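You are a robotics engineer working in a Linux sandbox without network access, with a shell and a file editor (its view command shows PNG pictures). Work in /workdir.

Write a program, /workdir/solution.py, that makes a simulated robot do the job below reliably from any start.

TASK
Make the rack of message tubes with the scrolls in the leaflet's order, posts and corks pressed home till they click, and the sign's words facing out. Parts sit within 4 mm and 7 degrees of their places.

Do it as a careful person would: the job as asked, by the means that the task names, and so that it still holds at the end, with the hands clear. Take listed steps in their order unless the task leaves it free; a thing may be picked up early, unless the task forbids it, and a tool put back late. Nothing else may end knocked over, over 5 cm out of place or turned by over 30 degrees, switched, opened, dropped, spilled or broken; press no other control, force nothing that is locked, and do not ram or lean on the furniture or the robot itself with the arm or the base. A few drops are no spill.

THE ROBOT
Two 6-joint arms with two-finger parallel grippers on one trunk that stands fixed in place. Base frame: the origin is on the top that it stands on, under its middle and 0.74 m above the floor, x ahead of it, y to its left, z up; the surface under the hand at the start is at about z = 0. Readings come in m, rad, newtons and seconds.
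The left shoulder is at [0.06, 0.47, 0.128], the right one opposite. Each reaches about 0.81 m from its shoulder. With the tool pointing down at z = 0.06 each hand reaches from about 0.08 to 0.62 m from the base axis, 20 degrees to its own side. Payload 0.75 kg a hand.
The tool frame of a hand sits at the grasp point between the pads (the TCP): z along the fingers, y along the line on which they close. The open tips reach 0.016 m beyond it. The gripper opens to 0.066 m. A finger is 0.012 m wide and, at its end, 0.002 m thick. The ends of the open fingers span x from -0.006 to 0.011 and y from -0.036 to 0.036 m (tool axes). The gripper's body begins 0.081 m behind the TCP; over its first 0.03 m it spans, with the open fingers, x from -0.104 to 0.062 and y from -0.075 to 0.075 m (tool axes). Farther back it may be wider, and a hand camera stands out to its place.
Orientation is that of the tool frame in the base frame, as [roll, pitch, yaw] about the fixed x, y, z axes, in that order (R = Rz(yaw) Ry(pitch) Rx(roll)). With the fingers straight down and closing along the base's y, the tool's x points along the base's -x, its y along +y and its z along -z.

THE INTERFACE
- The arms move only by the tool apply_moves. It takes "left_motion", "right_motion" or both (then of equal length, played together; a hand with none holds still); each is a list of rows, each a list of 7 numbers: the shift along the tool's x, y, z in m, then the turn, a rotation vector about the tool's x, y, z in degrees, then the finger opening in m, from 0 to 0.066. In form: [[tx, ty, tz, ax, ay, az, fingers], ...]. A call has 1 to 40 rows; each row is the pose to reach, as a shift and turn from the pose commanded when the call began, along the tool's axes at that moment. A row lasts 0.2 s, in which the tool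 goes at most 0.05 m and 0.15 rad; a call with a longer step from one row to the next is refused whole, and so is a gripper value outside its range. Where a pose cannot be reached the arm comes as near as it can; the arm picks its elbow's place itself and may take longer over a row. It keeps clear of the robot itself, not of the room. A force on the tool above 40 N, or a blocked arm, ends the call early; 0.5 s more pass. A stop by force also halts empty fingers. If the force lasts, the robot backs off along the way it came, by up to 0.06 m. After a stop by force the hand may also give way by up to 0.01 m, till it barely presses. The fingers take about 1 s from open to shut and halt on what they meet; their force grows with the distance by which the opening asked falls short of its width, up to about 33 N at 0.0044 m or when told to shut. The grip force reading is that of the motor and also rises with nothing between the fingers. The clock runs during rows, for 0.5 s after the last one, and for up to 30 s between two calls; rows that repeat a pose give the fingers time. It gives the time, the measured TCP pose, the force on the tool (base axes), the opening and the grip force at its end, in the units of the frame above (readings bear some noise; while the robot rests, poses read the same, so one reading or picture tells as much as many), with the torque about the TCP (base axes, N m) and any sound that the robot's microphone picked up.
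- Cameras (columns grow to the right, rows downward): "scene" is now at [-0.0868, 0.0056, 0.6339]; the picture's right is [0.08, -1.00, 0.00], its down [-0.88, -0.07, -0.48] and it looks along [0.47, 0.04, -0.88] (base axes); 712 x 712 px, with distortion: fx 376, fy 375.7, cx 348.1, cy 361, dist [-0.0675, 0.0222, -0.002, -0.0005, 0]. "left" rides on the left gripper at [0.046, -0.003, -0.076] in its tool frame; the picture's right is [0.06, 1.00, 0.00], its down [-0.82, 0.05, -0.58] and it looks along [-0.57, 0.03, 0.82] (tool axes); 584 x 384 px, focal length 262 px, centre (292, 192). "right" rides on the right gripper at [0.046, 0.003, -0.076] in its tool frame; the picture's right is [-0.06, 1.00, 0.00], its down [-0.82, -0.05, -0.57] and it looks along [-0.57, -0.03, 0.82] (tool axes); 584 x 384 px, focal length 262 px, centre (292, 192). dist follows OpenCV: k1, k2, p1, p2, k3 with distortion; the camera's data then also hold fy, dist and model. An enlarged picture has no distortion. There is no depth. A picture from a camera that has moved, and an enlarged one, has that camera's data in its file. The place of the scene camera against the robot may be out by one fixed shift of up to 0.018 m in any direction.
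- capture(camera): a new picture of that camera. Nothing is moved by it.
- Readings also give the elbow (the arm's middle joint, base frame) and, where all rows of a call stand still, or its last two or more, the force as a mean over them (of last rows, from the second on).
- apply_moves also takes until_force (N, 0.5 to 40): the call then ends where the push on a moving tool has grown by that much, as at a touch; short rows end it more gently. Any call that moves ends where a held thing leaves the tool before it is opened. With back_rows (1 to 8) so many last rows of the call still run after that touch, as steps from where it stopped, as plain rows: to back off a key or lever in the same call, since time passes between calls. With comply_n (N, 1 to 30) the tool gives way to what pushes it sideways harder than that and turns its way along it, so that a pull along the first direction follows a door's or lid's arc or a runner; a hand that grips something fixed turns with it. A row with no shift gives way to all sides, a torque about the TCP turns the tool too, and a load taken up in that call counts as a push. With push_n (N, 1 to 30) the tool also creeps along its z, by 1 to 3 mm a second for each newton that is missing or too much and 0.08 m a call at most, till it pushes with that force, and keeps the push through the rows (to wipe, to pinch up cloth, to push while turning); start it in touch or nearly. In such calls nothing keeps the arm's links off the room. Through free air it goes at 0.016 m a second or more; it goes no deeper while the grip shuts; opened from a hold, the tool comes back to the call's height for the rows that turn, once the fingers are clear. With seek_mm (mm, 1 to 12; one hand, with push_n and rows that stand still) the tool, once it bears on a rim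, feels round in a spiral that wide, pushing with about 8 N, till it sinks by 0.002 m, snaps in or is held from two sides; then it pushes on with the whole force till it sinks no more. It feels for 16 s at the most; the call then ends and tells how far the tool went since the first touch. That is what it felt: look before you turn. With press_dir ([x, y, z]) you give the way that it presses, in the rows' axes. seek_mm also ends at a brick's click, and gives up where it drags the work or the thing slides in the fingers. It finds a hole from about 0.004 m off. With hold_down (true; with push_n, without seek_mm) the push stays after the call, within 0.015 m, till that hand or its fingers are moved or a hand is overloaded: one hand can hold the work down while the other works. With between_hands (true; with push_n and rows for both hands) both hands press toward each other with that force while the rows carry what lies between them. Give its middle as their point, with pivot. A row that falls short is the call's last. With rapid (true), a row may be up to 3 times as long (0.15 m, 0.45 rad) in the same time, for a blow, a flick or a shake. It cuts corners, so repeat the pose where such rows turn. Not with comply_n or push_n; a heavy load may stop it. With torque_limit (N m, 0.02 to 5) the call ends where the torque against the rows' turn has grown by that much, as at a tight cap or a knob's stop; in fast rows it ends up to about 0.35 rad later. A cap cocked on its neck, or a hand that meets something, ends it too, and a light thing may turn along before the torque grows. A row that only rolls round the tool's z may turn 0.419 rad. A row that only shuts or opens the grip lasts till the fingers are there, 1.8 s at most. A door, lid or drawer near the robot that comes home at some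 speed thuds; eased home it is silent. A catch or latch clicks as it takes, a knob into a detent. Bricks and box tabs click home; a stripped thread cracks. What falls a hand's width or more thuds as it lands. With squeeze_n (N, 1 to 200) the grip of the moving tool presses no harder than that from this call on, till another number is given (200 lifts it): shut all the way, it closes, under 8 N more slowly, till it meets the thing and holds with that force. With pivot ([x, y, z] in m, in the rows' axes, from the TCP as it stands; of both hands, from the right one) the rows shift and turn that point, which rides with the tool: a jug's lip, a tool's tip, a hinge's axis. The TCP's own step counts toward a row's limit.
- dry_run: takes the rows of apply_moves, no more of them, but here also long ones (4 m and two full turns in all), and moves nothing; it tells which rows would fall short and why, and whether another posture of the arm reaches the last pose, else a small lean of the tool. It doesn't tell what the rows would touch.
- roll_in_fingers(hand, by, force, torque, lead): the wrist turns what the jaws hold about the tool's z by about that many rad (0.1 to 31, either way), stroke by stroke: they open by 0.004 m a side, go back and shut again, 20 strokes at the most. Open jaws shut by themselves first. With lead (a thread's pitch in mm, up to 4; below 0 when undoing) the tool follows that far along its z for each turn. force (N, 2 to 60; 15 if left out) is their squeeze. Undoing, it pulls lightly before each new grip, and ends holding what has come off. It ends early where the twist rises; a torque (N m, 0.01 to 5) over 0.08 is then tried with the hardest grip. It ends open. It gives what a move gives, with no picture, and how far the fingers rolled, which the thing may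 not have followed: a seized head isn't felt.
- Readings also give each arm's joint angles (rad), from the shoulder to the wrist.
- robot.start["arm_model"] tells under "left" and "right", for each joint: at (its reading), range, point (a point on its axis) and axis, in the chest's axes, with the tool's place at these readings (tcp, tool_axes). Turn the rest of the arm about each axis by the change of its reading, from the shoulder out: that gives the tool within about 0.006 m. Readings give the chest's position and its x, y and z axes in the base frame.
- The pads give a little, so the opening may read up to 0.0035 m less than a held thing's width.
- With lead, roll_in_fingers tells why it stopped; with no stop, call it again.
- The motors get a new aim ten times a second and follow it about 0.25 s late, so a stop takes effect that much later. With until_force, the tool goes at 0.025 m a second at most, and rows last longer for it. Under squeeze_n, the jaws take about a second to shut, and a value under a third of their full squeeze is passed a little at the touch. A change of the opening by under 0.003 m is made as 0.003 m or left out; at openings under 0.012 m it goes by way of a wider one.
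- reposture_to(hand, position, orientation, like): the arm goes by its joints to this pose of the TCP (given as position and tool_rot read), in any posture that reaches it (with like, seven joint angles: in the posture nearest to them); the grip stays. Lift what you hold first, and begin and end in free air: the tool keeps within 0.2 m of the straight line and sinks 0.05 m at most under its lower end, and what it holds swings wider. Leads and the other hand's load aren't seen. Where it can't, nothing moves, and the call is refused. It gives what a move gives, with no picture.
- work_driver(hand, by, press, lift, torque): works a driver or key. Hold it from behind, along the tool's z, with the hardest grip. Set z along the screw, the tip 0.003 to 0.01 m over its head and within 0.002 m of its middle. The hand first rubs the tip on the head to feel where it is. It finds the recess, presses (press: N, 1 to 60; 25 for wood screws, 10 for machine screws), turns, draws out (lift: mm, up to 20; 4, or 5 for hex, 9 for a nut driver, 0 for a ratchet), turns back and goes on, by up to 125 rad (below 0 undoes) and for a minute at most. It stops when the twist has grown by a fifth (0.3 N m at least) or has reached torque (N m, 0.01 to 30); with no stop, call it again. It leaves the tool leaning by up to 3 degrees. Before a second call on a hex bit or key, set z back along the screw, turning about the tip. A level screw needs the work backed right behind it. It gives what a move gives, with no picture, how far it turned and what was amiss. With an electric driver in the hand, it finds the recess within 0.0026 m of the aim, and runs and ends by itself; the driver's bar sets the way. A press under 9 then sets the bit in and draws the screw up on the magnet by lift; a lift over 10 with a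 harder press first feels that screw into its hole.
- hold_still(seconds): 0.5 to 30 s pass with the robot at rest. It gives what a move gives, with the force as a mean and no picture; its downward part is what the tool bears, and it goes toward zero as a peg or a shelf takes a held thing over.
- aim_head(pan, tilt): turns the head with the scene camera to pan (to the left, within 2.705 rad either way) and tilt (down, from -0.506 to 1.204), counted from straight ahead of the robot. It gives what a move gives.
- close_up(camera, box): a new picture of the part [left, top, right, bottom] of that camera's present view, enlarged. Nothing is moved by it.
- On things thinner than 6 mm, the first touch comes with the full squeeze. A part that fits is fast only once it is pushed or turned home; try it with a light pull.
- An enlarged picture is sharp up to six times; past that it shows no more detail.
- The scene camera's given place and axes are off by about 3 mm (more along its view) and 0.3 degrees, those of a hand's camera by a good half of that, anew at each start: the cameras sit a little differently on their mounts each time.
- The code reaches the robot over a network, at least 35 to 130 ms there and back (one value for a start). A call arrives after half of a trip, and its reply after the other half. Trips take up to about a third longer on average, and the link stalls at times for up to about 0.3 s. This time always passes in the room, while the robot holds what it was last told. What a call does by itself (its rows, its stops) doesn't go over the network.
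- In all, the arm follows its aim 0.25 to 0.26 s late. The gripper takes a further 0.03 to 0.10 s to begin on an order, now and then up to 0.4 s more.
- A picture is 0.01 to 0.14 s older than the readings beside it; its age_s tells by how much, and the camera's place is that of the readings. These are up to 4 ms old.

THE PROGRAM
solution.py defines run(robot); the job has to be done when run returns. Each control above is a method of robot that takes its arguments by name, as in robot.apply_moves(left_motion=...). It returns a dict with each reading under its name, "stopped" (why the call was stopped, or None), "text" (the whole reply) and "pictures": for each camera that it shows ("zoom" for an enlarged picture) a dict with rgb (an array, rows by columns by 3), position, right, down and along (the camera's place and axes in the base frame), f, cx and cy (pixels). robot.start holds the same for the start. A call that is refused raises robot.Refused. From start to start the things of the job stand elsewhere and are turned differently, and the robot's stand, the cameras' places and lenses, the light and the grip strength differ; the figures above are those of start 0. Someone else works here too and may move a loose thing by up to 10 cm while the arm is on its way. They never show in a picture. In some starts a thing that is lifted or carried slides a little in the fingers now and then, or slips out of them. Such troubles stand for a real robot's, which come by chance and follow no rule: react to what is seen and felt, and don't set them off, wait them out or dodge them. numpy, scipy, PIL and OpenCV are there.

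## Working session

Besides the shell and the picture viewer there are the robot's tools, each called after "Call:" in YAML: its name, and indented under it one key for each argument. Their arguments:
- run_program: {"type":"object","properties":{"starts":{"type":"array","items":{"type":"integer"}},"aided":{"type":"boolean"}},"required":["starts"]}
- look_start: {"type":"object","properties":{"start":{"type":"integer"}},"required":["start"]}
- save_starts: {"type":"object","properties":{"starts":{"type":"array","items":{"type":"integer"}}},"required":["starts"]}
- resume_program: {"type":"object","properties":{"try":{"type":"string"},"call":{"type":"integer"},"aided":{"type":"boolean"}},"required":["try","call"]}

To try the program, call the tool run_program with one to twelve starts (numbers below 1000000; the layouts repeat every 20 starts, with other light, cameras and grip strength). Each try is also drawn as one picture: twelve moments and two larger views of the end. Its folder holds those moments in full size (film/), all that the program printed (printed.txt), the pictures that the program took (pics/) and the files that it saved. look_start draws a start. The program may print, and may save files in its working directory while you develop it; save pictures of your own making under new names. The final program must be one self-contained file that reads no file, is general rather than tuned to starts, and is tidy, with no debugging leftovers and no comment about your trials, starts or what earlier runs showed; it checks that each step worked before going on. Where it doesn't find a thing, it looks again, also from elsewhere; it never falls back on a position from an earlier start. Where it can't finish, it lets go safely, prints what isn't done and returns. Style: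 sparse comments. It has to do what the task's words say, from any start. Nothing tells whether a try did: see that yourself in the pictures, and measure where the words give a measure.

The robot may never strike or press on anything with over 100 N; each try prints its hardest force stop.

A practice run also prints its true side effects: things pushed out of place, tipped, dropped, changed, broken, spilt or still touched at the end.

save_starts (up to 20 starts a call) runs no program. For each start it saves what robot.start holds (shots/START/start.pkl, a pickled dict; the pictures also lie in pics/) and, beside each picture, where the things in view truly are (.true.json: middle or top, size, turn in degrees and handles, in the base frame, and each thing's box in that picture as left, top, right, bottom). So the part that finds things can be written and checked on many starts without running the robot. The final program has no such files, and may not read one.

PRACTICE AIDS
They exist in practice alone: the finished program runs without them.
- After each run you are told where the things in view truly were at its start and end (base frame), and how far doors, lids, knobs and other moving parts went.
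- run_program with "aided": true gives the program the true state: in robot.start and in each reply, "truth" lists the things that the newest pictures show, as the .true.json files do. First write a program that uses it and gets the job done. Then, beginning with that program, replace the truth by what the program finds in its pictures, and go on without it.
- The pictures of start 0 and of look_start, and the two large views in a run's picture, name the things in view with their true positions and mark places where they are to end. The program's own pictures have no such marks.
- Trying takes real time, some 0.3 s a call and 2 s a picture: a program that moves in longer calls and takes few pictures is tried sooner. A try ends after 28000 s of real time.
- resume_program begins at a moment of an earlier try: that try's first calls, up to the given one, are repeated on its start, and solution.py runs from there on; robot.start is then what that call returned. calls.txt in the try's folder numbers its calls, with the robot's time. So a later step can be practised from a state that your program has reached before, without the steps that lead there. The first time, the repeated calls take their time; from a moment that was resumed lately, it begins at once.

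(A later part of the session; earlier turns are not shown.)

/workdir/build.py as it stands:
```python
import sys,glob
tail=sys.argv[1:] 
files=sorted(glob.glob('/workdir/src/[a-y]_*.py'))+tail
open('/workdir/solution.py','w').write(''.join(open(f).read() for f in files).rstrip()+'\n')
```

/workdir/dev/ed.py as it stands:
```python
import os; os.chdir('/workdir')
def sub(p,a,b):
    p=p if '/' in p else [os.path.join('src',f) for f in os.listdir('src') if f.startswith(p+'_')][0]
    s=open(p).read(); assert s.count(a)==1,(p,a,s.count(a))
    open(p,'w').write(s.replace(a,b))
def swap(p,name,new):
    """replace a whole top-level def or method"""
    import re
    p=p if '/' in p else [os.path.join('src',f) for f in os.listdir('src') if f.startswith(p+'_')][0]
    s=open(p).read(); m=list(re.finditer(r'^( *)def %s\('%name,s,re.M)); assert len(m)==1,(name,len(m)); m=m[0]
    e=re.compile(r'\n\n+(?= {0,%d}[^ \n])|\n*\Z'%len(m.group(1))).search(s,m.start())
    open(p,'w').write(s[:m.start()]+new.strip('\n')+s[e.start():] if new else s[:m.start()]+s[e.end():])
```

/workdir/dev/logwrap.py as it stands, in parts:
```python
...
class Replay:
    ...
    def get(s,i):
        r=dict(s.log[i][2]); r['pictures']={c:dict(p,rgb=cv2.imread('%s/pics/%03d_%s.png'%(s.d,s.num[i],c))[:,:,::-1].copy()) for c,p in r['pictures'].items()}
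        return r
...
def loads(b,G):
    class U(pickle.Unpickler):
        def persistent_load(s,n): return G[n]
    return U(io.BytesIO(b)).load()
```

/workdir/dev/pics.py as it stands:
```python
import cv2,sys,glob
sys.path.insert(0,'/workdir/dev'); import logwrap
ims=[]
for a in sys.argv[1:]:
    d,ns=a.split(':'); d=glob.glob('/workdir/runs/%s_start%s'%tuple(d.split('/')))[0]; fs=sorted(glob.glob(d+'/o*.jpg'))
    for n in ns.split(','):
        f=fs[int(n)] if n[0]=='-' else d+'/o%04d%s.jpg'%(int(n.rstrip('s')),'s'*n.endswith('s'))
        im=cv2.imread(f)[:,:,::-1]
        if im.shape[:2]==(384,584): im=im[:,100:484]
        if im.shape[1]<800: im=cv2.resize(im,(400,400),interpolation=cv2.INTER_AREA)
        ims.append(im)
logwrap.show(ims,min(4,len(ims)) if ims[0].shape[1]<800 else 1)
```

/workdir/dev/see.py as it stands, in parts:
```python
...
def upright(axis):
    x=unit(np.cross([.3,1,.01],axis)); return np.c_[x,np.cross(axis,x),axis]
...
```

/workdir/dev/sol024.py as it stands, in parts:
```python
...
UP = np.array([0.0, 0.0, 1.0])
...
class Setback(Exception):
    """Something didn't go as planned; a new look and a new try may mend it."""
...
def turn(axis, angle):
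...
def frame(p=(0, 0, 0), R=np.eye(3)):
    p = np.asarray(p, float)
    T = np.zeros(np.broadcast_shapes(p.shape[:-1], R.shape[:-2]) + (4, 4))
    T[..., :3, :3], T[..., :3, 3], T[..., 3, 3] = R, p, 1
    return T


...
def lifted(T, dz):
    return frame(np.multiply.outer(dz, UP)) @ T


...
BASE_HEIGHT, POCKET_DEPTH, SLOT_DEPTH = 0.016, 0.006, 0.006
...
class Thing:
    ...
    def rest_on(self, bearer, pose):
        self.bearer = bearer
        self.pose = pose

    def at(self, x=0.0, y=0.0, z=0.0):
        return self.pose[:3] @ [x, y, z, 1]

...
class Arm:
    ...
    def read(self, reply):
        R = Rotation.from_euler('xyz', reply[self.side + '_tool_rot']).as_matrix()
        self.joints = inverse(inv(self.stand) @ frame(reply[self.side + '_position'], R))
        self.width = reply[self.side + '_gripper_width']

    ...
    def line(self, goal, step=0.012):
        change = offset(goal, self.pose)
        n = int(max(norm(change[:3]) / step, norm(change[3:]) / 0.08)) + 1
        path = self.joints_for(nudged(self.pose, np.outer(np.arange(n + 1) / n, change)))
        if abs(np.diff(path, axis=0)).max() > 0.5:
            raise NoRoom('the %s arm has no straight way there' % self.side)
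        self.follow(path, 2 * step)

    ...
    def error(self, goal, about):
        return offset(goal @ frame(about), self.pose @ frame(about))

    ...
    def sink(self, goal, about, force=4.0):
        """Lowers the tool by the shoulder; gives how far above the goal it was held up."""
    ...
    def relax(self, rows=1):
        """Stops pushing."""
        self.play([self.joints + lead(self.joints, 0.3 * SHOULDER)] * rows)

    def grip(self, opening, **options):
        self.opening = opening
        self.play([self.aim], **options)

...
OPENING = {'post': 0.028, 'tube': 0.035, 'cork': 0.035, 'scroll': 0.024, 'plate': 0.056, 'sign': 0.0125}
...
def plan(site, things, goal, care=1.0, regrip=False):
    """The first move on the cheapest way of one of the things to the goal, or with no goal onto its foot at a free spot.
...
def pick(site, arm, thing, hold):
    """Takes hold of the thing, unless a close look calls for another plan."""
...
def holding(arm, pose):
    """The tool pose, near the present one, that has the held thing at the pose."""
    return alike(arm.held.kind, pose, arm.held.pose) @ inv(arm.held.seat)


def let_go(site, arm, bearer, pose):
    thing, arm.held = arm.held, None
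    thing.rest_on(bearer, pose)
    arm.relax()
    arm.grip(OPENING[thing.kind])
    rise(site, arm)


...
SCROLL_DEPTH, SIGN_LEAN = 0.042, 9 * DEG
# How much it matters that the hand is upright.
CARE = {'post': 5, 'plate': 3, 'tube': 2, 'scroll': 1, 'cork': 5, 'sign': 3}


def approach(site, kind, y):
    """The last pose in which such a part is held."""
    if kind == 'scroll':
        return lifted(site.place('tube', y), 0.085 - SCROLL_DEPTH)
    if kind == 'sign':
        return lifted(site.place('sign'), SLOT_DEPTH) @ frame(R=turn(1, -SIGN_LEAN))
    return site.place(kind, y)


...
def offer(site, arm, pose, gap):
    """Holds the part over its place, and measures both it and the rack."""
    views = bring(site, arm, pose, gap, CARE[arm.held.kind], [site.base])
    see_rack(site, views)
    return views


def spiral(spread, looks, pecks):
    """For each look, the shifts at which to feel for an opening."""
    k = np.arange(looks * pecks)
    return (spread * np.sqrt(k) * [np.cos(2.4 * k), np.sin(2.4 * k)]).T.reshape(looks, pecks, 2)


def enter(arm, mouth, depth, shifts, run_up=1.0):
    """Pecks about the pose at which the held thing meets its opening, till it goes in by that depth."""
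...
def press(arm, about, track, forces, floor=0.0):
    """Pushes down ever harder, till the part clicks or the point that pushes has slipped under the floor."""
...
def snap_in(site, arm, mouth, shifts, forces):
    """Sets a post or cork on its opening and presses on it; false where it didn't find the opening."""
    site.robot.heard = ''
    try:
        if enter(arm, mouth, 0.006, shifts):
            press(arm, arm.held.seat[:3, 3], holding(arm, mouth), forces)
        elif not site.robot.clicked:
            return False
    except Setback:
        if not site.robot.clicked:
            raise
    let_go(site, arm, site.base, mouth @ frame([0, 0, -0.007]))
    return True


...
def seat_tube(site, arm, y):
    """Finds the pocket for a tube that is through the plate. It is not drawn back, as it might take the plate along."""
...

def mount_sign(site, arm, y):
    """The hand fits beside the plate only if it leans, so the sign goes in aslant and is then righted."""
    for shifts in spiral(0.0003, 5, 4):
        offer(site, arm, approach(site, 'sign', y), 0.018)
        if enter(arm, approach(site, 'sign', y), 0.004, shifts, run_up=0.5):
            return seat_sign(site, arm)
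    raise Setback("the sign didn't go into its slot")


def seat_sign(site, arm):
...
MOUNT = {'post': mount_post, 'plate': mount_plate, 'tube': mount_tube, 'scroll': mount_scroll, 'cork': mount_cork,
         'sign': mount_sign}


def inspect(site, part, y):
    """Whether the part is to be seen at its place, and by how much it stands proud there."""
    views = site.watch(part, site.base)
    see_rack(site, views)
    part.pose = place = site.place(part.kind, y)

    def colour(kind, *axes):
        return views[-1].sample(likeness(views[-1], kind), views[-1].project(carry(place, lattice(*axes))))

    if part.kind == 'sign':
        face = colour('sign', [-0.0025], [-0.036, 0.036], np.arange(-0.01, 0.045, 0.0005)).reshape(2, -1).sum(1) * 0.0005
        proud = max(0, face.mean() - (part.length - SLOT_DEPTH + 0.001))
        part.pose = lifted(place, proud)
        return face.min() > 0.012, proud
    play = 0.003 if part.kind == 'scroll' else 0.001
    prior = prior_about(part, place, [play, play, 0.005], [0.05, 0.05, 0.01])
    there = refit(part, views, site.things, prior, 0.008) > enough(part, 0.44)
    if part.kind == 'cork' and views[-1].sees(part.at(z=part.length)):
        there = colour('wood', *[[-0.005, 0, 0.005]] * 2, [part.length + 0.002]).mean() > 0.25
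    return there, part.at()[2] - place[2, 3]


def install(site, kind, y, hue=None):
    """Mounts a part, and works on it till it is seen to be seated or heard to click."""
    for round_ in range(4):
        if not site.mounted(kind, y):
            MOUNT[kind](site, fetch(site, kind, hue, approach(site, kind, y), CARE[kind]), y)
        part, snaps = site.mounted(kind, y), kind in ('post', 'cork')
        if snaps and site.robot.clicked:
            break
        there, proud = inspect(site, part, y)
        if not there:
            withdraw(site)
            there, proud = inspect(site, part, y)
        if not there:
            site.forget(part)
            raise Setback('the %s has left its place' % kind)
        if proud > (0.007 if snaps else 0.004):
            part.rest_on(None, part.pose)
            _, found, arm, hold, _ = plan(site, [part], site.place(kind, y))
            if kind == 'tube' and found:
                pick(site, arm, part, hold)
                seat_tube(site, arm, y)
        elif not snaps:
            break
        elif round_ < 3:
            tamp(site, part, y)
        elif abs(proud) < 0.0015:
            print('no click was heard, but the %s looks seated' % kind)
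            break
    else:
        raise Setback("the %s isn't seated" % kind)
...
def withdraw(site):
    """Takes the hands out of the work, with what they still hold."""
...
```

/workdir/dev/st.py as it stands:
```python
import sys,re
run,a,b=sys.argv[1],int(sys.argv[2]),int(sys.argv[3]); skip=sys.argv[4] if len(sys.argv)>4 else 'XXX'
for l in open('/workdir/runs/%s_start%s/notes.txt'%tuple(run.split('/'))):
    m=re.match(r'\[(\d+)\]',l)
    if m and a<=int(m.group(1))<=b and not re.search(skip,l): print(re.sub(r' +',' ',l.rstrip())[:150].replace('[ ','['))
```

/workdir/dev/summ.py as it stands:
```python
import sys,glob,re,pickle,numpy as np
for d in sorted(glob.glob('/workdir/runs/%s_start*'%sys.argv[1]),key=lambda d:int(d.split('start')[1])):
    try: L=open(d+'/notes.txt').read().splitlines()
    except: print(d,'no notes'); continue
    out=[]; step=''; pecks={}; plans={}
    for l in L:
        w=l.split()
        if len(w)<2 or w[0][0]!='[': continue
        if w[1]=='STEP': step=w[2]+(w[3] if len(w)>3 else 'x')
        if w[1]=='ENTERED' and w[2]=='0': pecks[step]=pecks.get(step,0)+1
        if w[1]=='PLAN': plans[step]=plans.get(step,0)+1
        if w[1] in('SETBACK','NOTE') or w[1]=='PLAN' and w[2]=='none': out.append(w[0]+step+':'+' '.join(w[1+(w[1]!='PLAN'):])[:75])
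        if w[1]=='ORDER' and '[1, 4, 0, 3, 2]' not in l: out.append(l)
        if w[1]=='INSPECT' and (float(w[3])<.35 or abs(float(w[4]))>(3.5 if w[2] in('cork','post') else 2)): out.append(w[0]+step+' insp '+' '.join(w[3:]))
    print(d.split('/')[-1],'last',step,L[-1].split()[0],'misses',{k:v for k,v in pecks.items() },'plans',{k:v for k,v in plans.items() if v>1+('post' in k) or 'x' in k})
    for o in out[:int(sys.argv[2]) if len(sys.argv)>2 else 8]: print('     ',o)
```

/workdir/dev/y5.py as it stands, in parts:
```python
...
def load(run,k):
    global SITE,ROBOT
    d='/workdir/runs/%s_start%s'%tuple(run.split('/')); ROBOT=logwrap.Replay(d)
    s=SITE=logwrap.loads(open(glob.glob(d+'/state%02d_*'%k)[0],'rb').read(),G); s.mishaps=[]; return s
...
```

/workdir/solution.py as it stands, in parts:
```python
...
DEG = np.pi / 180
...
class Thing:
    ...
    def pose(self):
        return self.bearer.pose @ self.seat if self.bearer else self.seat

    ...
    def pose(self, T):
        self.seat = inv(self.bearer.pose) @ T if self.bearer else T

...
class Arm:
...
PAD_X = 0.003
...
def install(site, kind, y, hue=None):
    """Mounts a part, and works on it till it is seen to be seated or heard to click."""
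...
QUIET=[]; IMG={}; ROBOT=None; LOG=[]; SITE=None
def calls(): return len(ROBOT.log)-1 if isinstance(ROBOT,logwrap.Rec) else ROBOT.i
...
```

```bash
cd /workdir; export OMP_NUM_THREADS=1 OPENBLAS_NUM_THREADS=1; python3 - <<'E'
exec(open('/workdir/dev/ed.py').read())
swap('i','mount_sign','''
def mount_sign(site, arm, y):
    """The hand fits beside the plate only if it leans, so the sign goes in aslant and is then righted."""
    for shifts in spiral(0.0003, 5, 4):
        offer(site, arm, approach(site, 'sign', y), 0.018)
        if enter(arm, approach(site, 'sign', y), 0.004, shifts * [1, 2.5], run_up=0.5):
            return seat_sign(site, arm, y)
    raise Setback("the sign didn't go into its slot")
''')
swap('i','seat_sign','''
def seat_sign(site, arm, y):
    """Slides the sign to and fro, as one end may be on the slot's rim; then rights it between loose fingers."""
    sign, place = arm.held, site.place('sign', y)
    felt = frame([*(sign.at()[:2] - place[:2, 3]), 0]) @ place
    for slide in (0.003, -0.003, 0):
        arm.line(holding(arm, leaning(felt @ frame([0, slide, 0.002]), 0.8 * SIGN_LEAN)), 0.002)
        arm.sink(lifted(arm.pose, -0.007), sign.seat[:3, 3], 4.0)
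    arm.relax()
    arm.grip(0.008)
    arm.line(holding(arm, leaning(felt, 1.8 * SIGN_LEAN, 0.025)), 0.002)
    let_go(site, arm, site.base, place)
''')
sub('i',"""        return lifted(site.place('sign'), SLOT_DEPTH) @ frame(R=turn(1, -SIGN_LEAN))
""","""        return leaning(lifted(site.place('sign'), SLOT_DEPTH), SIGN_LEAN)
""")
sub('i','''def approach(site''','''def leaning(pose, angle, height=0.0):
    """The pose tipped toward the robot, about its point at that height."""
    return pose @ frame(UP * height, turn(1, -angle)) @ frame(-UP * height)


def approach(site''')
sub('i','''    """Whether the part is to be seen at its place, and by how much it stands proud there."""''',
'''    """Whether the part is to be seen at its place, and by how much it stands proud or askew there."""''')
sub('i','''        proud = max(0, face.mean() - (part.length - SLOT_DEPTH + 0.001))
        part.pose = lifted(place, proud)
        return face.min() > 0.012, proud
''','''        part.pose = leaning(lifted(place, np.ptp(face) / 2), SIGN_LEAN)
        return face.min() > 0.012, max(2 * np.ptp(face), *abs(face - (part.length - SLOT_DEPTH + 0.001)))
''')
sub('i','''        if not there:
            withdraw(site)
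''','''        if not there or proud > AMISS[kind]:
            withdraw(site)
''')
sub('i','''        if proud > (0.007 if snaps else 0.004):
            part.rest_on(None, part.pose)
            _, found, arm, hold, _ = plan(site, [part], site.place(kind, y))
            if kind == 'tube' and found:
                pick(site, arm, part, hold)
                seat_tube(site, arm, y)
''','''        if proud > AMISS[kind]:
            part.rest_on(None, part.pose)
            _, found, arm, hold, _ = plan(site, [part], approach(site, kind, y))
            if found and kind in RESEAT:
                pick(site, arm, part, hold)
                RESEAT[kind](site, arm, y)
''')
sub('i','''         'sign': mount_sign}
''','''         'sign': mount_sign}
RESEAT = {'tube': seat_tube, 'sign': seat_sign}
''')
sub('i','''CARE = {'post': 5, 'plate': 3, 'tube': 2, 'scroll': 1, 'cork': 5, 'sign': 3}
''','''CARE = {'post': 5, 'plate': 3, 'tube': 2, 'scroll': 1, 'cork': 5, 'sign': 3}
# A part that is off by more than this is gripped anew.
AMISS = {'post': 0.007, 'plate': 0.004, 'tube': 0.004, 'scroll': 0.004, 'cork': 0.007, 'sign': 0.003}
''')
sub('i','''            press(arm, arm.held.seat[:3, 3], holding(arm, mouth), forces)
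''','''            foot, entered = arm.held.seat[:3, 3], arm.pose
            press(arm, foot, holding(arm, mouth), forces)
            # The wrist yields sideways under the push; left so, it would drag the base along.
            arm.line(lifted(entered, -arm.error(entered, foot)[2]))
''')
E
python3 build.py dev/devtail.py; cat dev/resume.txt; ls runs/024_start4{0,1,2,5,6}/state20*; for s in 40 41 42 46; do n=$(ls runs/024_start$s/state20* | sed 's/.*_\([0-9]*\).pkl/\1/'); echo $s $n; grep -n "^ *$n[ .:]" runs/024_start$s/calls.txt | cut -c1-100; done; head -3 runs/024_start40/calls.txt | cut -c1-150
```

```text
runs/024_start40/state20_613.pkl
runs/024_start41/state20_604.pkl
runs/024_start42/state20_642.pkl
runs/024_start45/state20_613.pkl
runs/024_start46/state20_626.pkl
40 613
613:613 838.1 s apply_moves
41 604
604:604 799.4 s apply_moves
42 642
642:642 900.1 s apply_moves
46 626
626:626 886.2 s apply_moves
1 1.9 s reposture_to
2 3.4 s reposture_to
3 4.5 s aim_headcat: dev/resume.txt: No such file or directory
```

```bash
cd /workdir; ls /workdir/runs/024_start4{0,1,2,6}/state20* > dev/resume.txt; cat dev/resume.txt
```

```text
/workdir/runs/024_start40/state20_613.pkl
/workdir/runs/024_start41/state20_604.pkl
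/workdir/runs/024_start42/state20_642.pkl
/workdir/runs/024_start46/state20_626.pkl
```

Call:
resume_program:
  try: "024_start41"
  call: 604
  aided: true

```text
start 41: the program ran to its end; ended at 896 s after 69 calls; force stops 0; side effects: none; picture: runs/025_start41/film.png
truly, at the start (base frame, m): rack top plate middle [0.27, 0.015, 0.021], turned -90.0 degrees; message tube middle [0.371, 0.306, 0.053], turned -169.0 degrees; pink message scroll middle [0.437, -0.292, 0.046], turned -90.0 degrees; message tube middle [0.489, 0.397, 0.053], turned 82.0 degrees; yellow message scroll middle [0.437, -0.151, 0.046], turned -90.0 degrees; message tube middle [0.351, 0.247, 0.053], turned 26.0 degrees; green message scroll middle [0.437, -0.339, 0.046], turned -90.0 degrees; message tube middle [0.483, 0.153, 0.053], turned 164.0 degrees; blue message scroll middle [0.437, -0.198, 0.046], turned -90.0 degrees; message tube middle [0.5, 0.091, 0.053], turned 12.0 degrees; purple message scroll middle [0.437, -0.245, 0.046], turned -90.0 degrees; rack sign middle [0.27, -0.225, 0.025], turned -90.0 degrees; rack post middle [0.277, 0.167, 0.019], turned 40.0 degrees; rack post middle [0.268, 0.212, 0.019], turned 153.0 degrees; cork stopper middle [0.501, 0.347, 0.021], turned 47.0 degrees; cork stopper middle [0.351, 0.386, 0.021], turned 54.0 degrees
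truly, at the end (base frame, m): rack top plate middle [0.39, 0.019, 0.069], turned -90.0 degrees; message tube middle [0.39, -0.021, 0.063], turned 162.0 degrees; pink message scroll middle [0.388, 0.101, 0.057], turned 61.0 degrees; message tube middle [0.389, 0.059, 0.063], turned 44.0 degrees; yellow message scroll middle [0.388, 0.059, 0.057], turned -59.0 degrees; message tube middle [0.389, 0.019, 0.063], turned 7.0 degrees; green message scroll middle [0.39, 0.02, 0.057], turned -56.0 degrees; message tube middle [0.391, -0.061, 0.063], turned 145.0 degrees; blue message scroll middle [0.39, -0.02, 0.057], turned -43.0 degrees; message tube middle [0.389, 0.1, 0.063], turned 2.0 degrees; purple message scroll middle [0.39, -0.061, 0.057], turned -79.0 degrees; rack sign middle [0.356, 0.019, 0.035], turned -90.0 degrees; rack post middle [0.389, 0.129, 0.051], turned 25.0 degrees; rack post middle [0.39, -0.091, 0.051], turned 136.0 degrees; cork stopper middle [0.389, 0.019, 0.107], turned 7.0 degrees; cork stopper middle [0.389, 0.1, 0.107], turned 4.0 degrees
```

```bash
cd /workdir; cat > dev/fin.py <<'E'
import pickle,glob,sys,re
for d in sorted(glob.glob('/workdir/runs/%s_start*'%sys.argv[1])):
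    L=pickle.load(open(d+'/log.pkl','rb'))
    t=[e[2]['truth'] for e in L if e[2].get('truth')]
    if not t: print(d[-11:],'no truth'); continue
    t0,t=t[0],t[-1]
    g=lambda k,f:[f(x) for x in t if k in x['name']]
    p=g('plate',lambda x:x['centre'])
    print(d[-11:],'plate',p,g('plate',lambda x:x['yaw']),'sign',g('sign',lambda x:(x['centre'],x['tilt'])),'tilt',max([0]+[x['tilt'] for x in t if 'sign' not in x['name']]),
      {k:sorted(set(g(k,lambda x:round(x['centre'][2]*1e3)))) for k in('post','tube','scroll','cork')})
E
python3 dev/fin.py 025; cut -c1-120 runs/025_start41/notes.txt | tail -n +3
```

```text
025_start41 plate [[0.39, 0.019, 0.069]] [-90.0] sign [([0.356, 0.019, 0.035], 0)] tilt 0 {'post': [51], 'tube': [63], 'scroll': [57], 'cork': [107]}
[3]   fit sign r7 [ 0.2 -0.2 -0.2  0.2 -0.  -4.1] 0.97 
[6]   sink 1 [-1.2  0.4 -0.7  1.8  3.6  1.9] push 0.6 snap
[7]   grip 0 3.9
[12]   fit sign r4 [-0.3  0.1  0.2 -4.2 -1.3  1.4] 0.794 
[12]   fit sign r12 [-0.1  0.   0.9 -9.4 -0.5 -1.2] 0.784 
[12]   fit base r5 [ 0.  -0.1  0.1 -0.4 -0.5 -0.3] 0.543 
[12] ENTER sign right tilt 15
[13]   peck [ 0.2 -0.3 -0.2  5.4 -0.  -0.8] push 2.0
[14]   peck [0.1 0.4 0.1 2.2 1.7 1.9] push -0.2
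[15]   peck [ 0.1  0.1  0.5  6.8 -4.8 -1.4] push 2.9
[16]   sink 1 [ 0.   0.   1.1  6.8 -4.8 -1.8] push 4.0 snap
[16] ENTERED 1
[19]   sink 2 [-0.2 -0.2  4.4 -3.5  5.6 -0.8] push 5.6 snap
[22]   sink 2 [0.3 0.2 6.6 8.9 1.7 2.3] push 6.5 snap
[26]   sink 3 [ 0.4  1.3  5.7 -5.  -0.4 -2. ] push 6.0 snap
[28]   grip 8 8.1
[29] LETGO sign [ 5.6  0.3 -2.8]
[31]   grip 12.5 12
[34]   fit base r5 [ 1.8 -0.  -0.1  0.   0.8  7.4] 0.565 
[34] INSPECT sign 1 6.97
[34] RECOVER
[39]   fit base r5 [-0.2 -0.   0.2 -0.3  1.3 -0.2] 0.623 
[39] INSPECT sign 1 6.98
[39] PLAN sign cost 28.7 left from [-12.6   4.4  35.1] up 1.0 pitch 0 goal cpu 0.0
[42]   fit sign r7 [ 0.8 -3.2 -0.  -0.2  0.4 -3.3] 0.625 
[45]   sink 1 [-0.   0.6  0.3  1.9 -0.7  3.2] push 2.1 snap
[46]   grip 0 3.9
[50]   sink 3 [ 0.4  0.3  4.4  4.8  5.2 -1. ] push 4.9 snap
[54]   sink 3 [ 0.3 -1.2  4.6  1.  -1.   3. ] push 7.3 snap
[57]   sink 2 [-0.4  0.   6.5 -0.1  2.  -0. ] push 5.1 snap
[59]   grip 8 8.1
[60] LETGO sign [ 8.3 -3.6  0.9]
[62]   grip 12.5 12
[65]   fit base r5 [ 0.9 -1.   0.   0.4  0.3 -2. ] 0.553 
[65] INSPECT sign 1 0.531
[65] RECOVER
```

```bash
cd /workdir; export OMP_NUM_THREADS=1 OPENBLAS_NUM_THREADS=1; cat > dev/z2.py <<'E'
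import sys; sys.path.insert(0,'/workdir/dev')
exec(open('/workdir/solution.py').read())
import glob
for run,src in [a.split(':') for a in sys.argv[1:]]:
    d='/workdir/runs/%s_start%s'%tuple(run.split('/'))
    f=glob.glob('/workdir/runs/%s_start%s/state20_*'%(src,run.split('/')[1]))[0]; ROBOT=logwrap.Replay(d); n=int(f[:-4].split('_')[-1]); ROBOT.i=n*(src==run[:3])
    s=SITE=logwrap.loads(open(f,'rb').read(),G); s.mishaps=[]; s.robot.robot=ROBOT; QUIET[:]=[1]; s.attempt=0
    def play(self,*a,_o=Arm.play,**k):
        _o(self,*a,**k)
        T=inv(s.place('sign'))@self.pose@frame([PAD_X,0,0.016])
        y=T[:3,1]*np.sign(T[0,1])
        if T[2,3]<.028 and abs(T[1,3])<.02: print(calls(),T[:3,3]*1e3,'lean %.1f'%(np.arcsin(y[2])/DEG),'w %.1f'%(self.width*1e3))
    old=Arm.play; Arm.play=play
    try: install(s,'sign',0.0)
    except logwrap.Done as e: print(e)
    Arm.play=old
E
python3 dev/z2.py 025/41:024; python3 - <<'E'
import pickle
L=pickle.load(open('/workdir/runs/025_start41/log.pkl','rb'))
for i,e in enumerate(L):
    for x in e[2].get('truth') or []:
        if 'sign' in x['name']: print(i,x['centre'],x['tilt'])
E
python3 dev/pics.py 025/41:34,34s,42,65s
```

```text
15 [-3.4  0.2 26.3] lean 9.2 w 4.2
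16 [-3.4  0.1 25.9] lean 9.2 w 4.2
17 [-1.7  2.2 25.7] lean 7.5 w 4.2
18 [-2.1  2.  23.5] lean 7.2 w 4.2
19 [-1.8  2.  23.2] lean 7.2 w 4.2
20 [-3.  -2.3 23.3] lean 7.2 w 4.2
21 [-2.9 -2.3 23.1] lean 7.1 w 4.2
22 [-2.7 -2.2 23. ] lean 7.1 w 4.2
23 [-2.6 -0.7 24.3] lean 7.0 w 4.2
24 [-2.2  0.4 23.3] lean 7.0 w 4.2
25 [-2.2  0.6 23.1] lean 7.0 w 4.2
26 [-2.2  0.7 22.9] lean 7.0 w 4.2
27 [-2.2  0.9 24. ] lean 6.9 w 4.2
28 [-1.9  2.2 24.2] lean 7.1 w 8.1
29 [-0.4  0.6 19.5] lean 15.8 w 8.1
30 [-0.8  0.7 19.6] lean 15.8 w 8.1
31 [-0.4  1.4 19.5] lean 15.9 w 12.0
44 [-2.6 -3.1 27.5] lean 9.1 w 12.0
45 [-3.1 -2.6 24.6] lean 9.0 w 12.0
46 [-3.3 -2.9 24.1] lean 8.9 w 3.9
47 [-3.1 -0.4 26.9] lean 7.1 w 3.9
48 [-3.2 -0.3 28. ] lean 7.0 w 3.9
49 [-2.5 -0.2 24.4] lean 6.9 w 4.2
50 [-2.6 -0.2 24.3] lean 6.8 w 3.9
51 [-1.6 -4.3 26.8] lean 7.1 w 3.9
52 [-1.8 -4.7 24.8] lean 6.9 w 3.9
53 [-1.4 -5.6 24.6] lean 7.2 w 3.9
54 [-1.3 -5.6 24.4] lean 7.2 w 3.9
55 [-2.  -3.9 24.9] lean 7.4 w 3.9
56 [-2.1 -3.9 24.7] lean 7.4 w 3.9
57 [-2.4 -3.8 24.4] lean 7.3 w 3.9
58 [-2.3 -4.  24.6] lean 7.3 w 3.9
59 [-2.3 -4.1 24.6] lean 7.3 w 8.1
60 [ 1.4 -3.5 24.4] lean 16.2 w 8.1
61 [ 1.2 -3.4 24. ] lean 16.3 w 8.1
62 [ 1.6 -2.2 24.7] lean 16.3 w 12.0
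3 [0.27, -0.225, 0.025] 0
11 [0.35, 0.019, 0.06] 10
12 [0.35, 0.019, 0.06] 10
33 [0.353, 0.02, 0.035] 10
34 [0.353, 0.02, 0.035] 10
39 [0.353, 0.02, 0.035] 10
42 [0.353, 0.02, 0.035] 10
64 [0.356, 0.019, 0.035] 0
65 [0.356, 0.019, 0.035] 0
```

View /workdir/v/a.png

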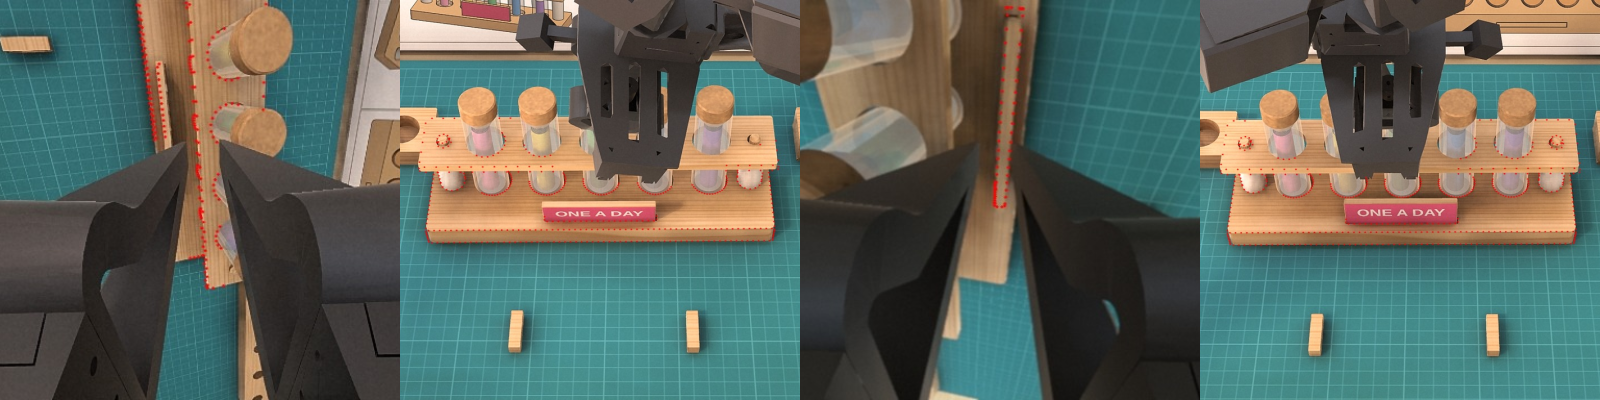

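```bash
cd /workdir; export OMP_NUM_THREADS=1 OPENBLAS_NUM_THREADS=1; python3 - <<'E'
exec(open('/workdir/dev/ed.py').read())
swap('i','seat_sign','''
def seat_sign(site, arm, y):
    """Slides the sign to and fro, as one end may be on the slot's rim; then the near finger nudges it upright."""
    sign, place = arm.held, site.place('sign', y)
    felt = frame([*(sign.at()[:2] - place[:2, 3]), 0]) @ place
    for slide in (0.003, -0.003, 0):
        arm.line(holding(arm, leaning(felt @ frame([0, slide, 0.002]), 0.9 * SIGN_LEAN)), 0.002)
        arm.sink(lifted(arm.pose, -0.007), sign.seat[:3, 3], 4.0)
    arm.relax()
    arm.grip(OPENING['sign'])
    slack = arm.opening / 2 - sign.radius
    arm.line(holding(arm, leaning(felt @ frame([slack - 0.0005, 0, 0.001]), 22 * DEG, 0.0245)), 0.002)
    let_go(site, arm, site.base, place)
''')
E
python3 build.py dev/devtail.py
```

```text
(no output)
```

Call:
resume_program:
  try: "024_start41"
  call: 604
  aided: true

```text
start 41: the program ran to its end; ended at 857 s after 39 calls; force stops 0; side effects: none; picture: runs/026_start41/film.png
truly, at the start (base frame, m): rack top plate middle [0.27, 0.015, 0.021], turned -90.0 degrees; message tube middle [0.371, 0.306, 0.053], turned -169.0 degrees; pink message scroll middle [0.437, -0.292, 0.046], turned -90.0 degrees; message tube middle [0.489, 0.397, 0.053], turned 82.0 degrees; yellow message scroll middle [0.437, -0.151, 0.046], turned -90.0 degrees; message tube middle [0.351, 0.247, 0.053], turned 26.0 degrees; green message scroll middle [0.437, -0.339, 0.046], turned -90.0 degrees; message tube middle [0.483, 0.153, 0.053], turned 164.0 degrees; blue message scroll middle [0.437, -0.198, 0.046], turned -90.0 degrees; message tube middle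 [0.5, 0.091, 0.053], turned 12.0 degrees; purple message scroll middle [0.437, -0.245, 0.046], turned -90.0 degrees; rack sign middle [0.27, -0.225, 0.025], turned -90.0 degrees; rack post middle [0.277, 0.167, 0.019], turned 40.0 degrees; rack post middle [0.268, 0.212, 0.019], turned 153.0 degrees; cork stopper middle [0.501, 0.347, 0.021], turned 47.0 degrees; cork stopper middle [0.351, 0.386, 0.021], turned 54.0 degrees
truly, at the end (base frame, m): rack top plate middle [0.39, 0.02, 0.069], turned -89.0 degrees; message tube middle [0.39, -0.021, 0.063], turned 162.0 degrees; pink message scroll middle [0.387, 0.101, 0.057], turned 61.0 degrees; message tube middle [0.389, 0.06, 0.063], turned 44.0 degrees; yellow message scroll middle [0.387, 0.06, 0.057], turned -59.0 degrees; message tube middle [0.389, 0.019, 0.063], turned 7.0 degrees; green message scroll middle [0.389, 0.021, 0.057], turned -56.0 degrees; message tube middle [0.39, -0.06, 0.063], turned 145.0 degrees; blue message scroll middle [0.389, -0.02, 0.057], turned -42.0 degrees; message tube middle [0.388, 0.1, 0.063], turned 2.0 degrees; purple message scroll middle [0.39, -0.06, 0.057], turned -79.0 degrees; rack sign middle [0.355, 0.019, 0.035], turned -89.0 degrees; rack post middle [0.388, 0.129, 0.051], turned 26.0 degrees; rack post middle [0.39, -0.091, 0.051], turned 136.0 degrees; cork stopper middle [0.389, 0.019, 0.107], turned 7.0 degrees; cork stopper middle [0.388, 0.1, 0.107], turned 3.0 degrees
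```

```bash
cd /workdir; export OMP_NUM_THREADS=1 OPENBLAS_NUM_THREADS=1; python3 dev/fin.py 026; grep -E "INSPECT|fit base|ENTERED|SETB" runs/026_start41/notes.txt; python3 dev/z2.py 026/41:024
```

```text
026_start41 plate [[0.39, 0.02, 0.069]] [-89.0] sign [([0.355, 0.019, 0.035], 0)] tilt 0 {'post': [51], 'tube': [63], 'scroll': [57], 'cork': [107]}
[12]   fit base r5 [-0.  -0.1  0.1 -0.6 -0.8 -0.4] 0.547 
[16] ENTERED 1
[35]   fit base r5 [ 1.8 -0.8  0.   0.   0.5  8.5] 0.564 
[35] INSPECT sign 1 0.121
15 [-2.8  0.4 26.2] lean 9.1 w 4.2
16 [-2.6 -0.1 25.2] lean 9.1 w 4.2
17 [-1.6  2.1 25.8] lean 7.9 w 4.2
18 [-1.2  2.7 25.6] lean 8.0 w 4.2
19 [-1.2  3.1 22.8] lean 7.8 w 4.2
20 [-1.1  3.3 22.7] lean 7.9 w 4.2
21 [-2.9 -2.3 22.8] lean 7.9 w 4.2
22 [-2.9 -2.4 22.5] lean 8.0 w 4.2
23 [-2.8 -2.3 22.4] lean 8.2 w 4.2
24 [-2.2 -0.7 25.9] lean 7.9 w 4.2
25 [-2.1  0.1 22.6] lean 8.0 w 4.2
26 [-2.1  0.3 22.5] lean 7.9 w 4.2
27 [-1.9  0.4 22.4] lean 7.9 w 4.2
28 [-1.9  0.3 23. ] lean 7.8 w 4.2
29 [-1.8  1.1 22.6] lean 8.0 w 12.0
30 [ 4.   0.1 21.3] lean 21.6 w 12.0
31 [ 3.9  0.4 21.1] lean 21.6 w 12.0
32 [ 3.9  0.6 21.2] lean 21.6 w 12.0
```

```bash
cd /workdir; export OMP_NUM_THREADS=1 OPENBLAS_NUM_THREADS=1; python3 dev/summ.py 024; python3 dev/pics.py 024/40:94,94s
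```

```text
024_start40 last 20sign [639] misses {} plans {'9tube': 2}
      [94]2post:the base is not where it was
      [560]18cork insp 0 2.42
024_start41 last 20sign [662] misses {'20sign': 2} plans {'1post': 3, '3x': 1}
024_start42 last 20sign [666] misses {'2post': 1} plans {'2post': 3, '19cork': 3}
024_start43 last 20sign [717] misses {} plans {'2post': 3, '8tube': 3, '15cork': 2}
      [272]8tube:no room for the left hand with the tube
      [302]9tube:no tube is to be seen
      [485]15cork:the cork is not where it was
024_start44 last 20sign [702] misses {'15cork': 2} plans {'2post': 6, '19cork': 2}
      [84]2post:PLAN none post
      [84]2post:PLAN none post
      [84]2post:PLAN none post
      [84]2post:PLAN none post
      [84]2post:the post can't be gripped as it is needed
      [351]10scroll insp 0 -1.29
024_start45 last 20sign [638] misses {} plans {'9tube': 2}
024_start46 last 20sign [652] misses {} plans {'2post': 3, '19cork': 2}
024_start47 last 20sign [646] misses {} plans {'2post': 3, '19cork': 2}
```

View /workdir/v/a.png

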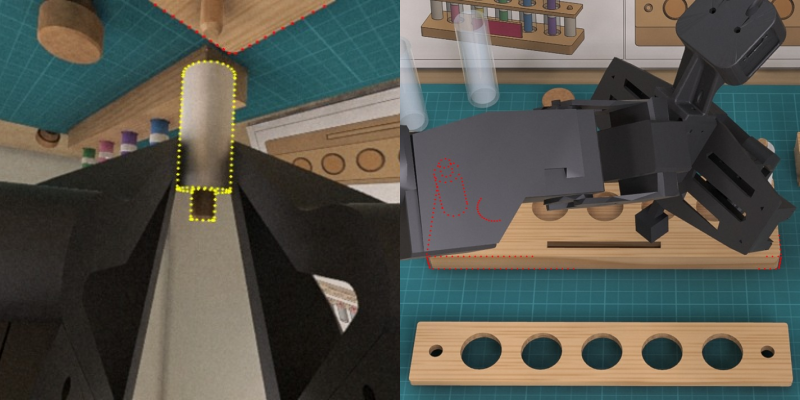

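```bash
cd /workdir; export OMP_NUM_THREADS=1 OPENBLAS_NUM_THREADS=1; python3 dev/st.py 024/44 38 135 'peck|sink|bear|fit (tube|cork|scroll|base)' | cut -c1-420; echo; python3 dev/st.py 024/43 258 345 'peck|sink|bear|fit (cork|scroll|base)' | cut -c1-330; sed -n 75,173p src/f_plan.py
```

```text
[40] fit plate r5 [0. 0. -0.1 -0. -2.8 -0. ] 0.85
[40] fit sign r5 [0. -0.1 0. -0.1 -0.1 -3.1] 0.839
[40] ENDS tube up 1.0 0.1 0.159
[40] ENDS tube up 1.0 0.1 0.143
[40] ENDS tube up 1.0 0.1 0.162
[40] ENDS tube up 1.0 0.1 0.133
[40] ENDS tube up 1.0 0.1 0.132
[40] fit post r4 [-0. -0. 0. -0.5 0.2 -0.4] 0.806
[40] fit post r4 [-0. -0.1 -0. 2.8 -1. -2.1] 0.723
[40] ENDS post up -0.0 0 0.0826
[40] fit post r4 [1.1 0.9 -2.4 4. -3.5 0.5] 0.691
[40] fit post r4 [0.8 0.7 -1.9 -72.2 63.1 -7.6] 0.684
[40] ENDS post up -0.2 0 0.00688
[40] ENDS cork up 1.0 0.1 0.579
[40] ENDS cork up 1.0 0.1 0.573
[40] ENDS cork up 1.0 0.1 0.622
[40] ENDS cork up 1.0 0.1 0.527
[40] ENDS cork up 1.0 0.1 0.193
[40] ENDS cork up -0.0 0 0.187
[40] SURVEY t[87 -64 52]:1.12 t[142 363 53]:0.99 t[139 299 52]:0.97 t[6 387 53]:0.97 t[-1 166 53]:0.92 p[-182 272 9]:1.24 p[-193 199 4]:1.05 c[113 
[40] STEP 1 post 0.11
[40] PLAN post cost 5.36 left from [-181.8 272.1 8.7] up -0.0 pitch 60 (array([-130., 180., 10.]), 1) cpu 1.0
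[45] fit post r7 [0. 0. -0. 17.9 -6.6 -8.3] 0.883
[45] fit post r7 [0.1 0. 0.2 19.5 -7.2 -8.9] 0.803
[45] ENDS post up -0.0 0.0826 0.163
[49] grip 0 16.3
[54] fit post r4 [-0.3 -0.3 -1.3 1.3 6.3 -0. ] 0.776
[54] fit post r12 [0. -0.1 -0. 1.9 2.9 -0. ] 0.779
[54] fit post r12 [0. -0.1 -0. 1.9 2.9 -0. ] 0.779
[54] fit post r12 [-0.1 -0.3 0.1 26.4 -5.8 -0.1] 0.715
[54] ENDS post up 1.0 0.163 0.164
[56] LETGO post [0. 0. -0.3]
[58] grip 28 28.3
[59] PLAN post cost 0.772 left from [-129.4 181.1 35. ] up 1.0 pitch 0 goal cpu 0.2
[63] fit post r7 [-0.3 0.6 0.5 -1.9 0.7 -0. ] 0.788
[67] grip 0 16.5
[72] fit post r4 [-0.2 0.3 0.3 -1.3 2.5 -0. ] 0.795
[72] fit post r12 [-0. 0. 0.1 -1.1 0.5 -0. ] 0.792
[72] fit post r12 [-0. 0. 0.1 -1.1 0.5 -0. ] 0.792
[72] fit post r12 [-0. 0. 0.1 -0.4 1.8 -0. ] 0.767
[72] ENDS post up 1.0 0.164 0.125
[72] ENTER post left tilt 0
[78] ENTERED 1
[81] LETGO post [-1.3 1.4 -3.6]
[83] grip 28 28.5
[84] STEP 2 post -0.11
[84] PLAN none post
[84] PLAN none post
[84] PLAN none post
[84] PLAN none post
[84] SETBACK the post can't be gripped as it is needed
[84] RECOVER
[86] grip 36.5 36.4
[123] fit plate r5 [0.2 0.1 -0.5 1. -1.1 1. ] 0.766
[123] fit sign r5 [-0. 0. -0.1 0.3 1.4 -0.5] 0.848
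[123] fit post r5 [-2. -1.6 5.4 -113.9 99.9 -13.7] 0.703
[123] SURVEY t[87 -64 52]:1.12 t[142 363 53]:0.99 t[139 299 52]:0.97 t[6 387 52]:0.97 t[-1 166 52]:0.92 p[-195 197 9]:1.05 c[114 256 20]:1.31 c[139
[123] PLAN post cost 5.38 left from [-194.7 197.1 9. ] up -0.0 pitch 52 (array([-30., -180., 10.]), 1) cpu 1.1
[128] fit post r7 [0.1 -0.1 0.4 13. -11.3 -4.8] 0.864
[128] fit post r7 [0.2 -0. 0.3 33.2 -29.1 -4.5] 0.769
[128] ENDS post up -0.0 0.00688 0.102
[132] grip 0 16.3

[258] grip 0 24.8
[263] fit tube r4 [-0.3 0.9 0.4 -1.1 0.6 3.6] 0.469
[263] fit tube r12 [-0. 0.1 -0. 0.5 -0.3 3.8] 0.478
[263] fit tube r12 [-0. 0.1 -0. 0.5 -0.3 3.8] 0.478
[263] fit tube r12 [-1. -1.6 -0.1 2. -1.1 3.7] 0.429
[263] ENDS tube up -0.0 0.141 0.15
[265] LETGO tube [0. 0. -0.4]
[267] grip 35 34.6
[268] PLAN tube cost 2.84 left from [-99.4 290. 22.8] up 0.0 pitch 42 goal cpu 1.0
[272] fit tube r7 [0.7 0.1 -0.6 0.5 -0.3 12.8] 0.682
[272] fit tube r7 [-0.3 -1.6 -0.6 1.1 -0.6 13.5] 0.626
[272] ENDS tube up -0.0 0.15 0.156
[272] SETBACK no room for the left hand with the tube
[273] PLAN tube cost 3.12 left from [-98.7 290.1 22.2] up -0.0 pitch 52 goal cpu 1.0
[277] fit tube r7 [0.1 -0.1 -0. 0.9 -0.5 -3.3] 0.668
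[277] fit tube r7 [-0.9 -1.8 -0. 0.6 -0.3 -3. ] 0.585
[277] ENDS tube up -0.0 0.156 0.183
[281] grip 0 24.8
[286] fit tube r4 [-0.9 0. -0.2 9.8 15.5 -0. ] 0.56 unlocated
[286] fit tube r12 [-0. -0. -0. 1.5 4.7 0. ] 0.57 unlocated
[286] fit tube r12 [-0. -0. -0. 1.5 4.7 0. ] 0.57 unlocated
[286] fit tube r12 [0.1 -0. 2.1 3.1 -0. -0. ] 0.552 unlocated
[286] ENDS tube up 1.0 0.183 0.118
[286] ENTER tube left tilt 52
[291] ENTERED 1
[292] ENTER tube left tilt 52
[296] ENTERED 1
[297] LETGO tube [0.9 -0.1 0.9]
[299] grip 35 34.6
[302] fit tube r8 [0.4 -0.7 0.7 0.9 5. 0. ] 0.528 unlocated
[302] INSPECT tube 1 0.711
[302] STEP 9 tube 0.08
[302] SETBACK no tube is to be seen
[302] RECOVER
[340] fit tube block r5 [-0.3 -0.4 0.3 -0.4 -1.3 -0.8] 0.754
[340] fit sign r5 [-0. 0. 0. -0. -0.4 -0.3] 0.814
[340] fit tube r4 [-0. 0. 0. -0.3 0.6 0. ] 0.492
[340] fit tube r4 [1.8 0.4 0.1 -0.4 2.8 -0. ] 0.451
[340] ENDS tube up 1.0 0.1 0.141
[340] SURVEY c[16 177 21]:1.39 c[-19 361 20]:1.35 c[27 275 20]:1.33 c[131 8 20]:1.30 c[2 -410 10]:1.16 t[125 99 53]:0.94
[340] PLAN tube cost 0.768 left from [124.9 99. 52.6] up 1.0 pitch 22 goal cpu 0.1
[345] fit tube r7 [0.1 0.1 0.7 1.8 -1.8 -0. ] 0.684
[345] fit tube r7 [0. 0.1 0.1 1.7 -1.7 -0. ] 0.59
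[345] ENDS tube up 1.0 0.141 0.194
            turning = 0.04 * ((tools - arm.pose)[..., :3, :3] ** 2).sum((-1, -2))
            cost.append(np.where(ok, strain + turning + 2 * care * (1 + tools[..., 2, 2]), np.inf))
        cost = np.array(cost) + sum(2 * np.exp(-(((tools - T) * [2.5, 2.5, 4, 18]) ** 2).sum((-1, -2))) for T in self.mishaps)
        ok = np.isfinite(cost).any(0)
        if ok.any():
            points, margin = gripper_points(OPENING[thing.kind])
            P = carry(tools[ok], points)
            room = (distances(self.footprints, P) - margin).min(1)
            ground = (distances([(0, 0, 0, *MAT_HALF, 0, MAT_TOP), (0, 0, 0, 9, 9, 0, 0)], P) - margin).min(1)
            cost[:, ok] += np.exp(np.minimum(1.2 - room / 0.003 + 2 * (room < 0.001), 9)) + np.exp(np.minimum(-ground / 0.001, 9))
            cost[:, ok] += np.where((room > -0.002) & (ground > -0.0015), 0, np.inf)
        return cost.min(-1), tools[np.arange(len(holds)), cost.argmin(-1)]

    def spots(self, count):
        """Free places well apart, in the scene camera's sight."""
        xy = lattice(np.arange(-0.22, 0.03, 0.01), np.arange(-0.37, 0.375, 0.01))
        low, high = (distances(self.footprints, np.c_[xy, np.full(len(xy), z)]) for z in (0.0, 0.05))
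        worth = np.minimum(low, 0.05) + np.minimum(high, 0.06) - 0.03 * abs(xy[:, 1]) - 0.02 * (floor_at(xy) == 0)
        free = (low > 0.024) & (abs((abs(xy) - MAT_HALF).max(1)) > 0.028)
        found = []
        while free.any() and len(found) < count:
            i = np.argmax(np.where(free, worth, -1))
            found.append((np.r_[xy[i], floor_at(xy[i])], min(low[i], abs((abs(xy[i]) - MAT_HALF).max()))))
            free &= norm(xy - xy[i], axis=1) > 0.075
        return found

    def resting_poses(self, thing, upright):
        """Poses in which the thing may be put down for a while: on its foot, or else in the other ways."""
        spots = self.spots(12)
        if upright:
            return [frame(p) for p, _ in spots] if thing.kind != 'scroll' else []
        roomy = [p for p, room in spots if room > thing.length / 2 + 0.012][:4]
        lying = [frame(p + thing.radius * UP, turn(2, a * DEG) @ turn(1, np.pi / 2)) @ frame([0, 0, -thing.length / 2])
                 for p in roomy for a in range(0, 360, 60)]
        if thing.kind == 'cork':
            return [frame(p + thing.length * UP, turn(0, np.pi)) for p in roomy] + lying
        return lying

    def route(self, arm, goal):
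        """Joint vias from the arm's aim to the goal that keep the gripper and its load off the things."""
        points, margin = gripper_points(max(arm.opening, 0.03))
        if arm.held:
            load = carry(arm.held.seat, arm.held.corners())
            points, margin = np.vstack([points, load]), np.r_[margin, np.zeros(len(load))]
        best = None
        for up, inward in DETOURS:
            between = np.linspace(arm.aim, goal, 5)[1:-1]
            T = arm.tool(between)
            vias = arm.joints_for(frame(up * UP + inward * unit((arm.shoulder - T[:, :3, 3]) * [1, 1, 0])) @ T)
            vias = [between[1]] if not up else list(vias[arm.reaches(vias) & (abs(vias - between).max(1) < 1.2)])
            path = np.vstack([np.linspace(a, b, 8) for a, b in zip([arm.aim] + vias, vias + [goal])])[2:-2]
            room = (distances(self.footprints, carry(lifted(arm.tool(path), -0.008), points)) - margin).min()
            room -= 0.01 * (~arm.off_wall(path)).sum()
            if best is None or room > best[0] + 0.002:
                best = room, vias + [goal]
            if room > 0.008:
                break
        return best[1]


def plan(site, things, goal, care=1.0, regrip=False):
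    """The first move on the cheapest way of one of the things to the goal, or with no goal onto its foot at a free spot.

    Gives the cost, the thing, the arm, the hold and the pose to take it to.
    """
    first, arms = things[0], site.arms
    holds = holds_for(first.kind)
    if first.bearer in arms:
        holds = np.vstack([holds, first.seat[None]])
        picks = np.full((1, len(arms), len(holds)), np.inf)
        picks[0, arms.index(first.bearer), -1] = 0
    else:
        picks = np.array([site.space(t).rate(arms, t, t.pose, holds)[0] for t in things])
    space = site.space(*things[:len(things) == 1])
    later = site.space(first.bearer in arms and first, ahead=True)
    ends = [goal] if goal is not None else later.resting_poses(first, True)
    poses, costs = [], []
    for stage in range(3 if first.kind in ROUND and np.isfinite(picks).any() else 1):
        more = ends if stage == 0 else later.resting_poses(first, stage == 1)
        poses += more
        costs += [space.rate(arms, first, pose, holds, care if stage == 0 else 1.0)[0] for pose in more]
        table = np.array(costs).reshape(-1, len(arms), len(holds))
        if goal is not None and first.kind in ROUND:
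            table[0] += end_on(holds)
            table[0, :, -1] += 20 * regrip
        to_go = np.where(np.arange(len(poses)) < len(ends), 0, np.inf)
        for _ in range(4):
            onward = table + to_go[:, None, None]
            via = TRANSFER_COST + (table + onward.min(0, initial=np.inf)).min((1, 2))
            to_go = np.minimum(to_go, via)
        total = picks + onward.min(0, initial=np.inf)
        if total.min() < picks.min() + (stage + 1) * (TRANSFER_COST + 1.5 * stage):
            break
    if not np.isfinite(total).any():
        return np.inf, None, None, None, None
    t, a, h = np.unravel_index(total.argmin(), total.shape)
    return total.min(), things[t], arms[a], holds[h], poses[onward[:, a, h].argmin()]
```

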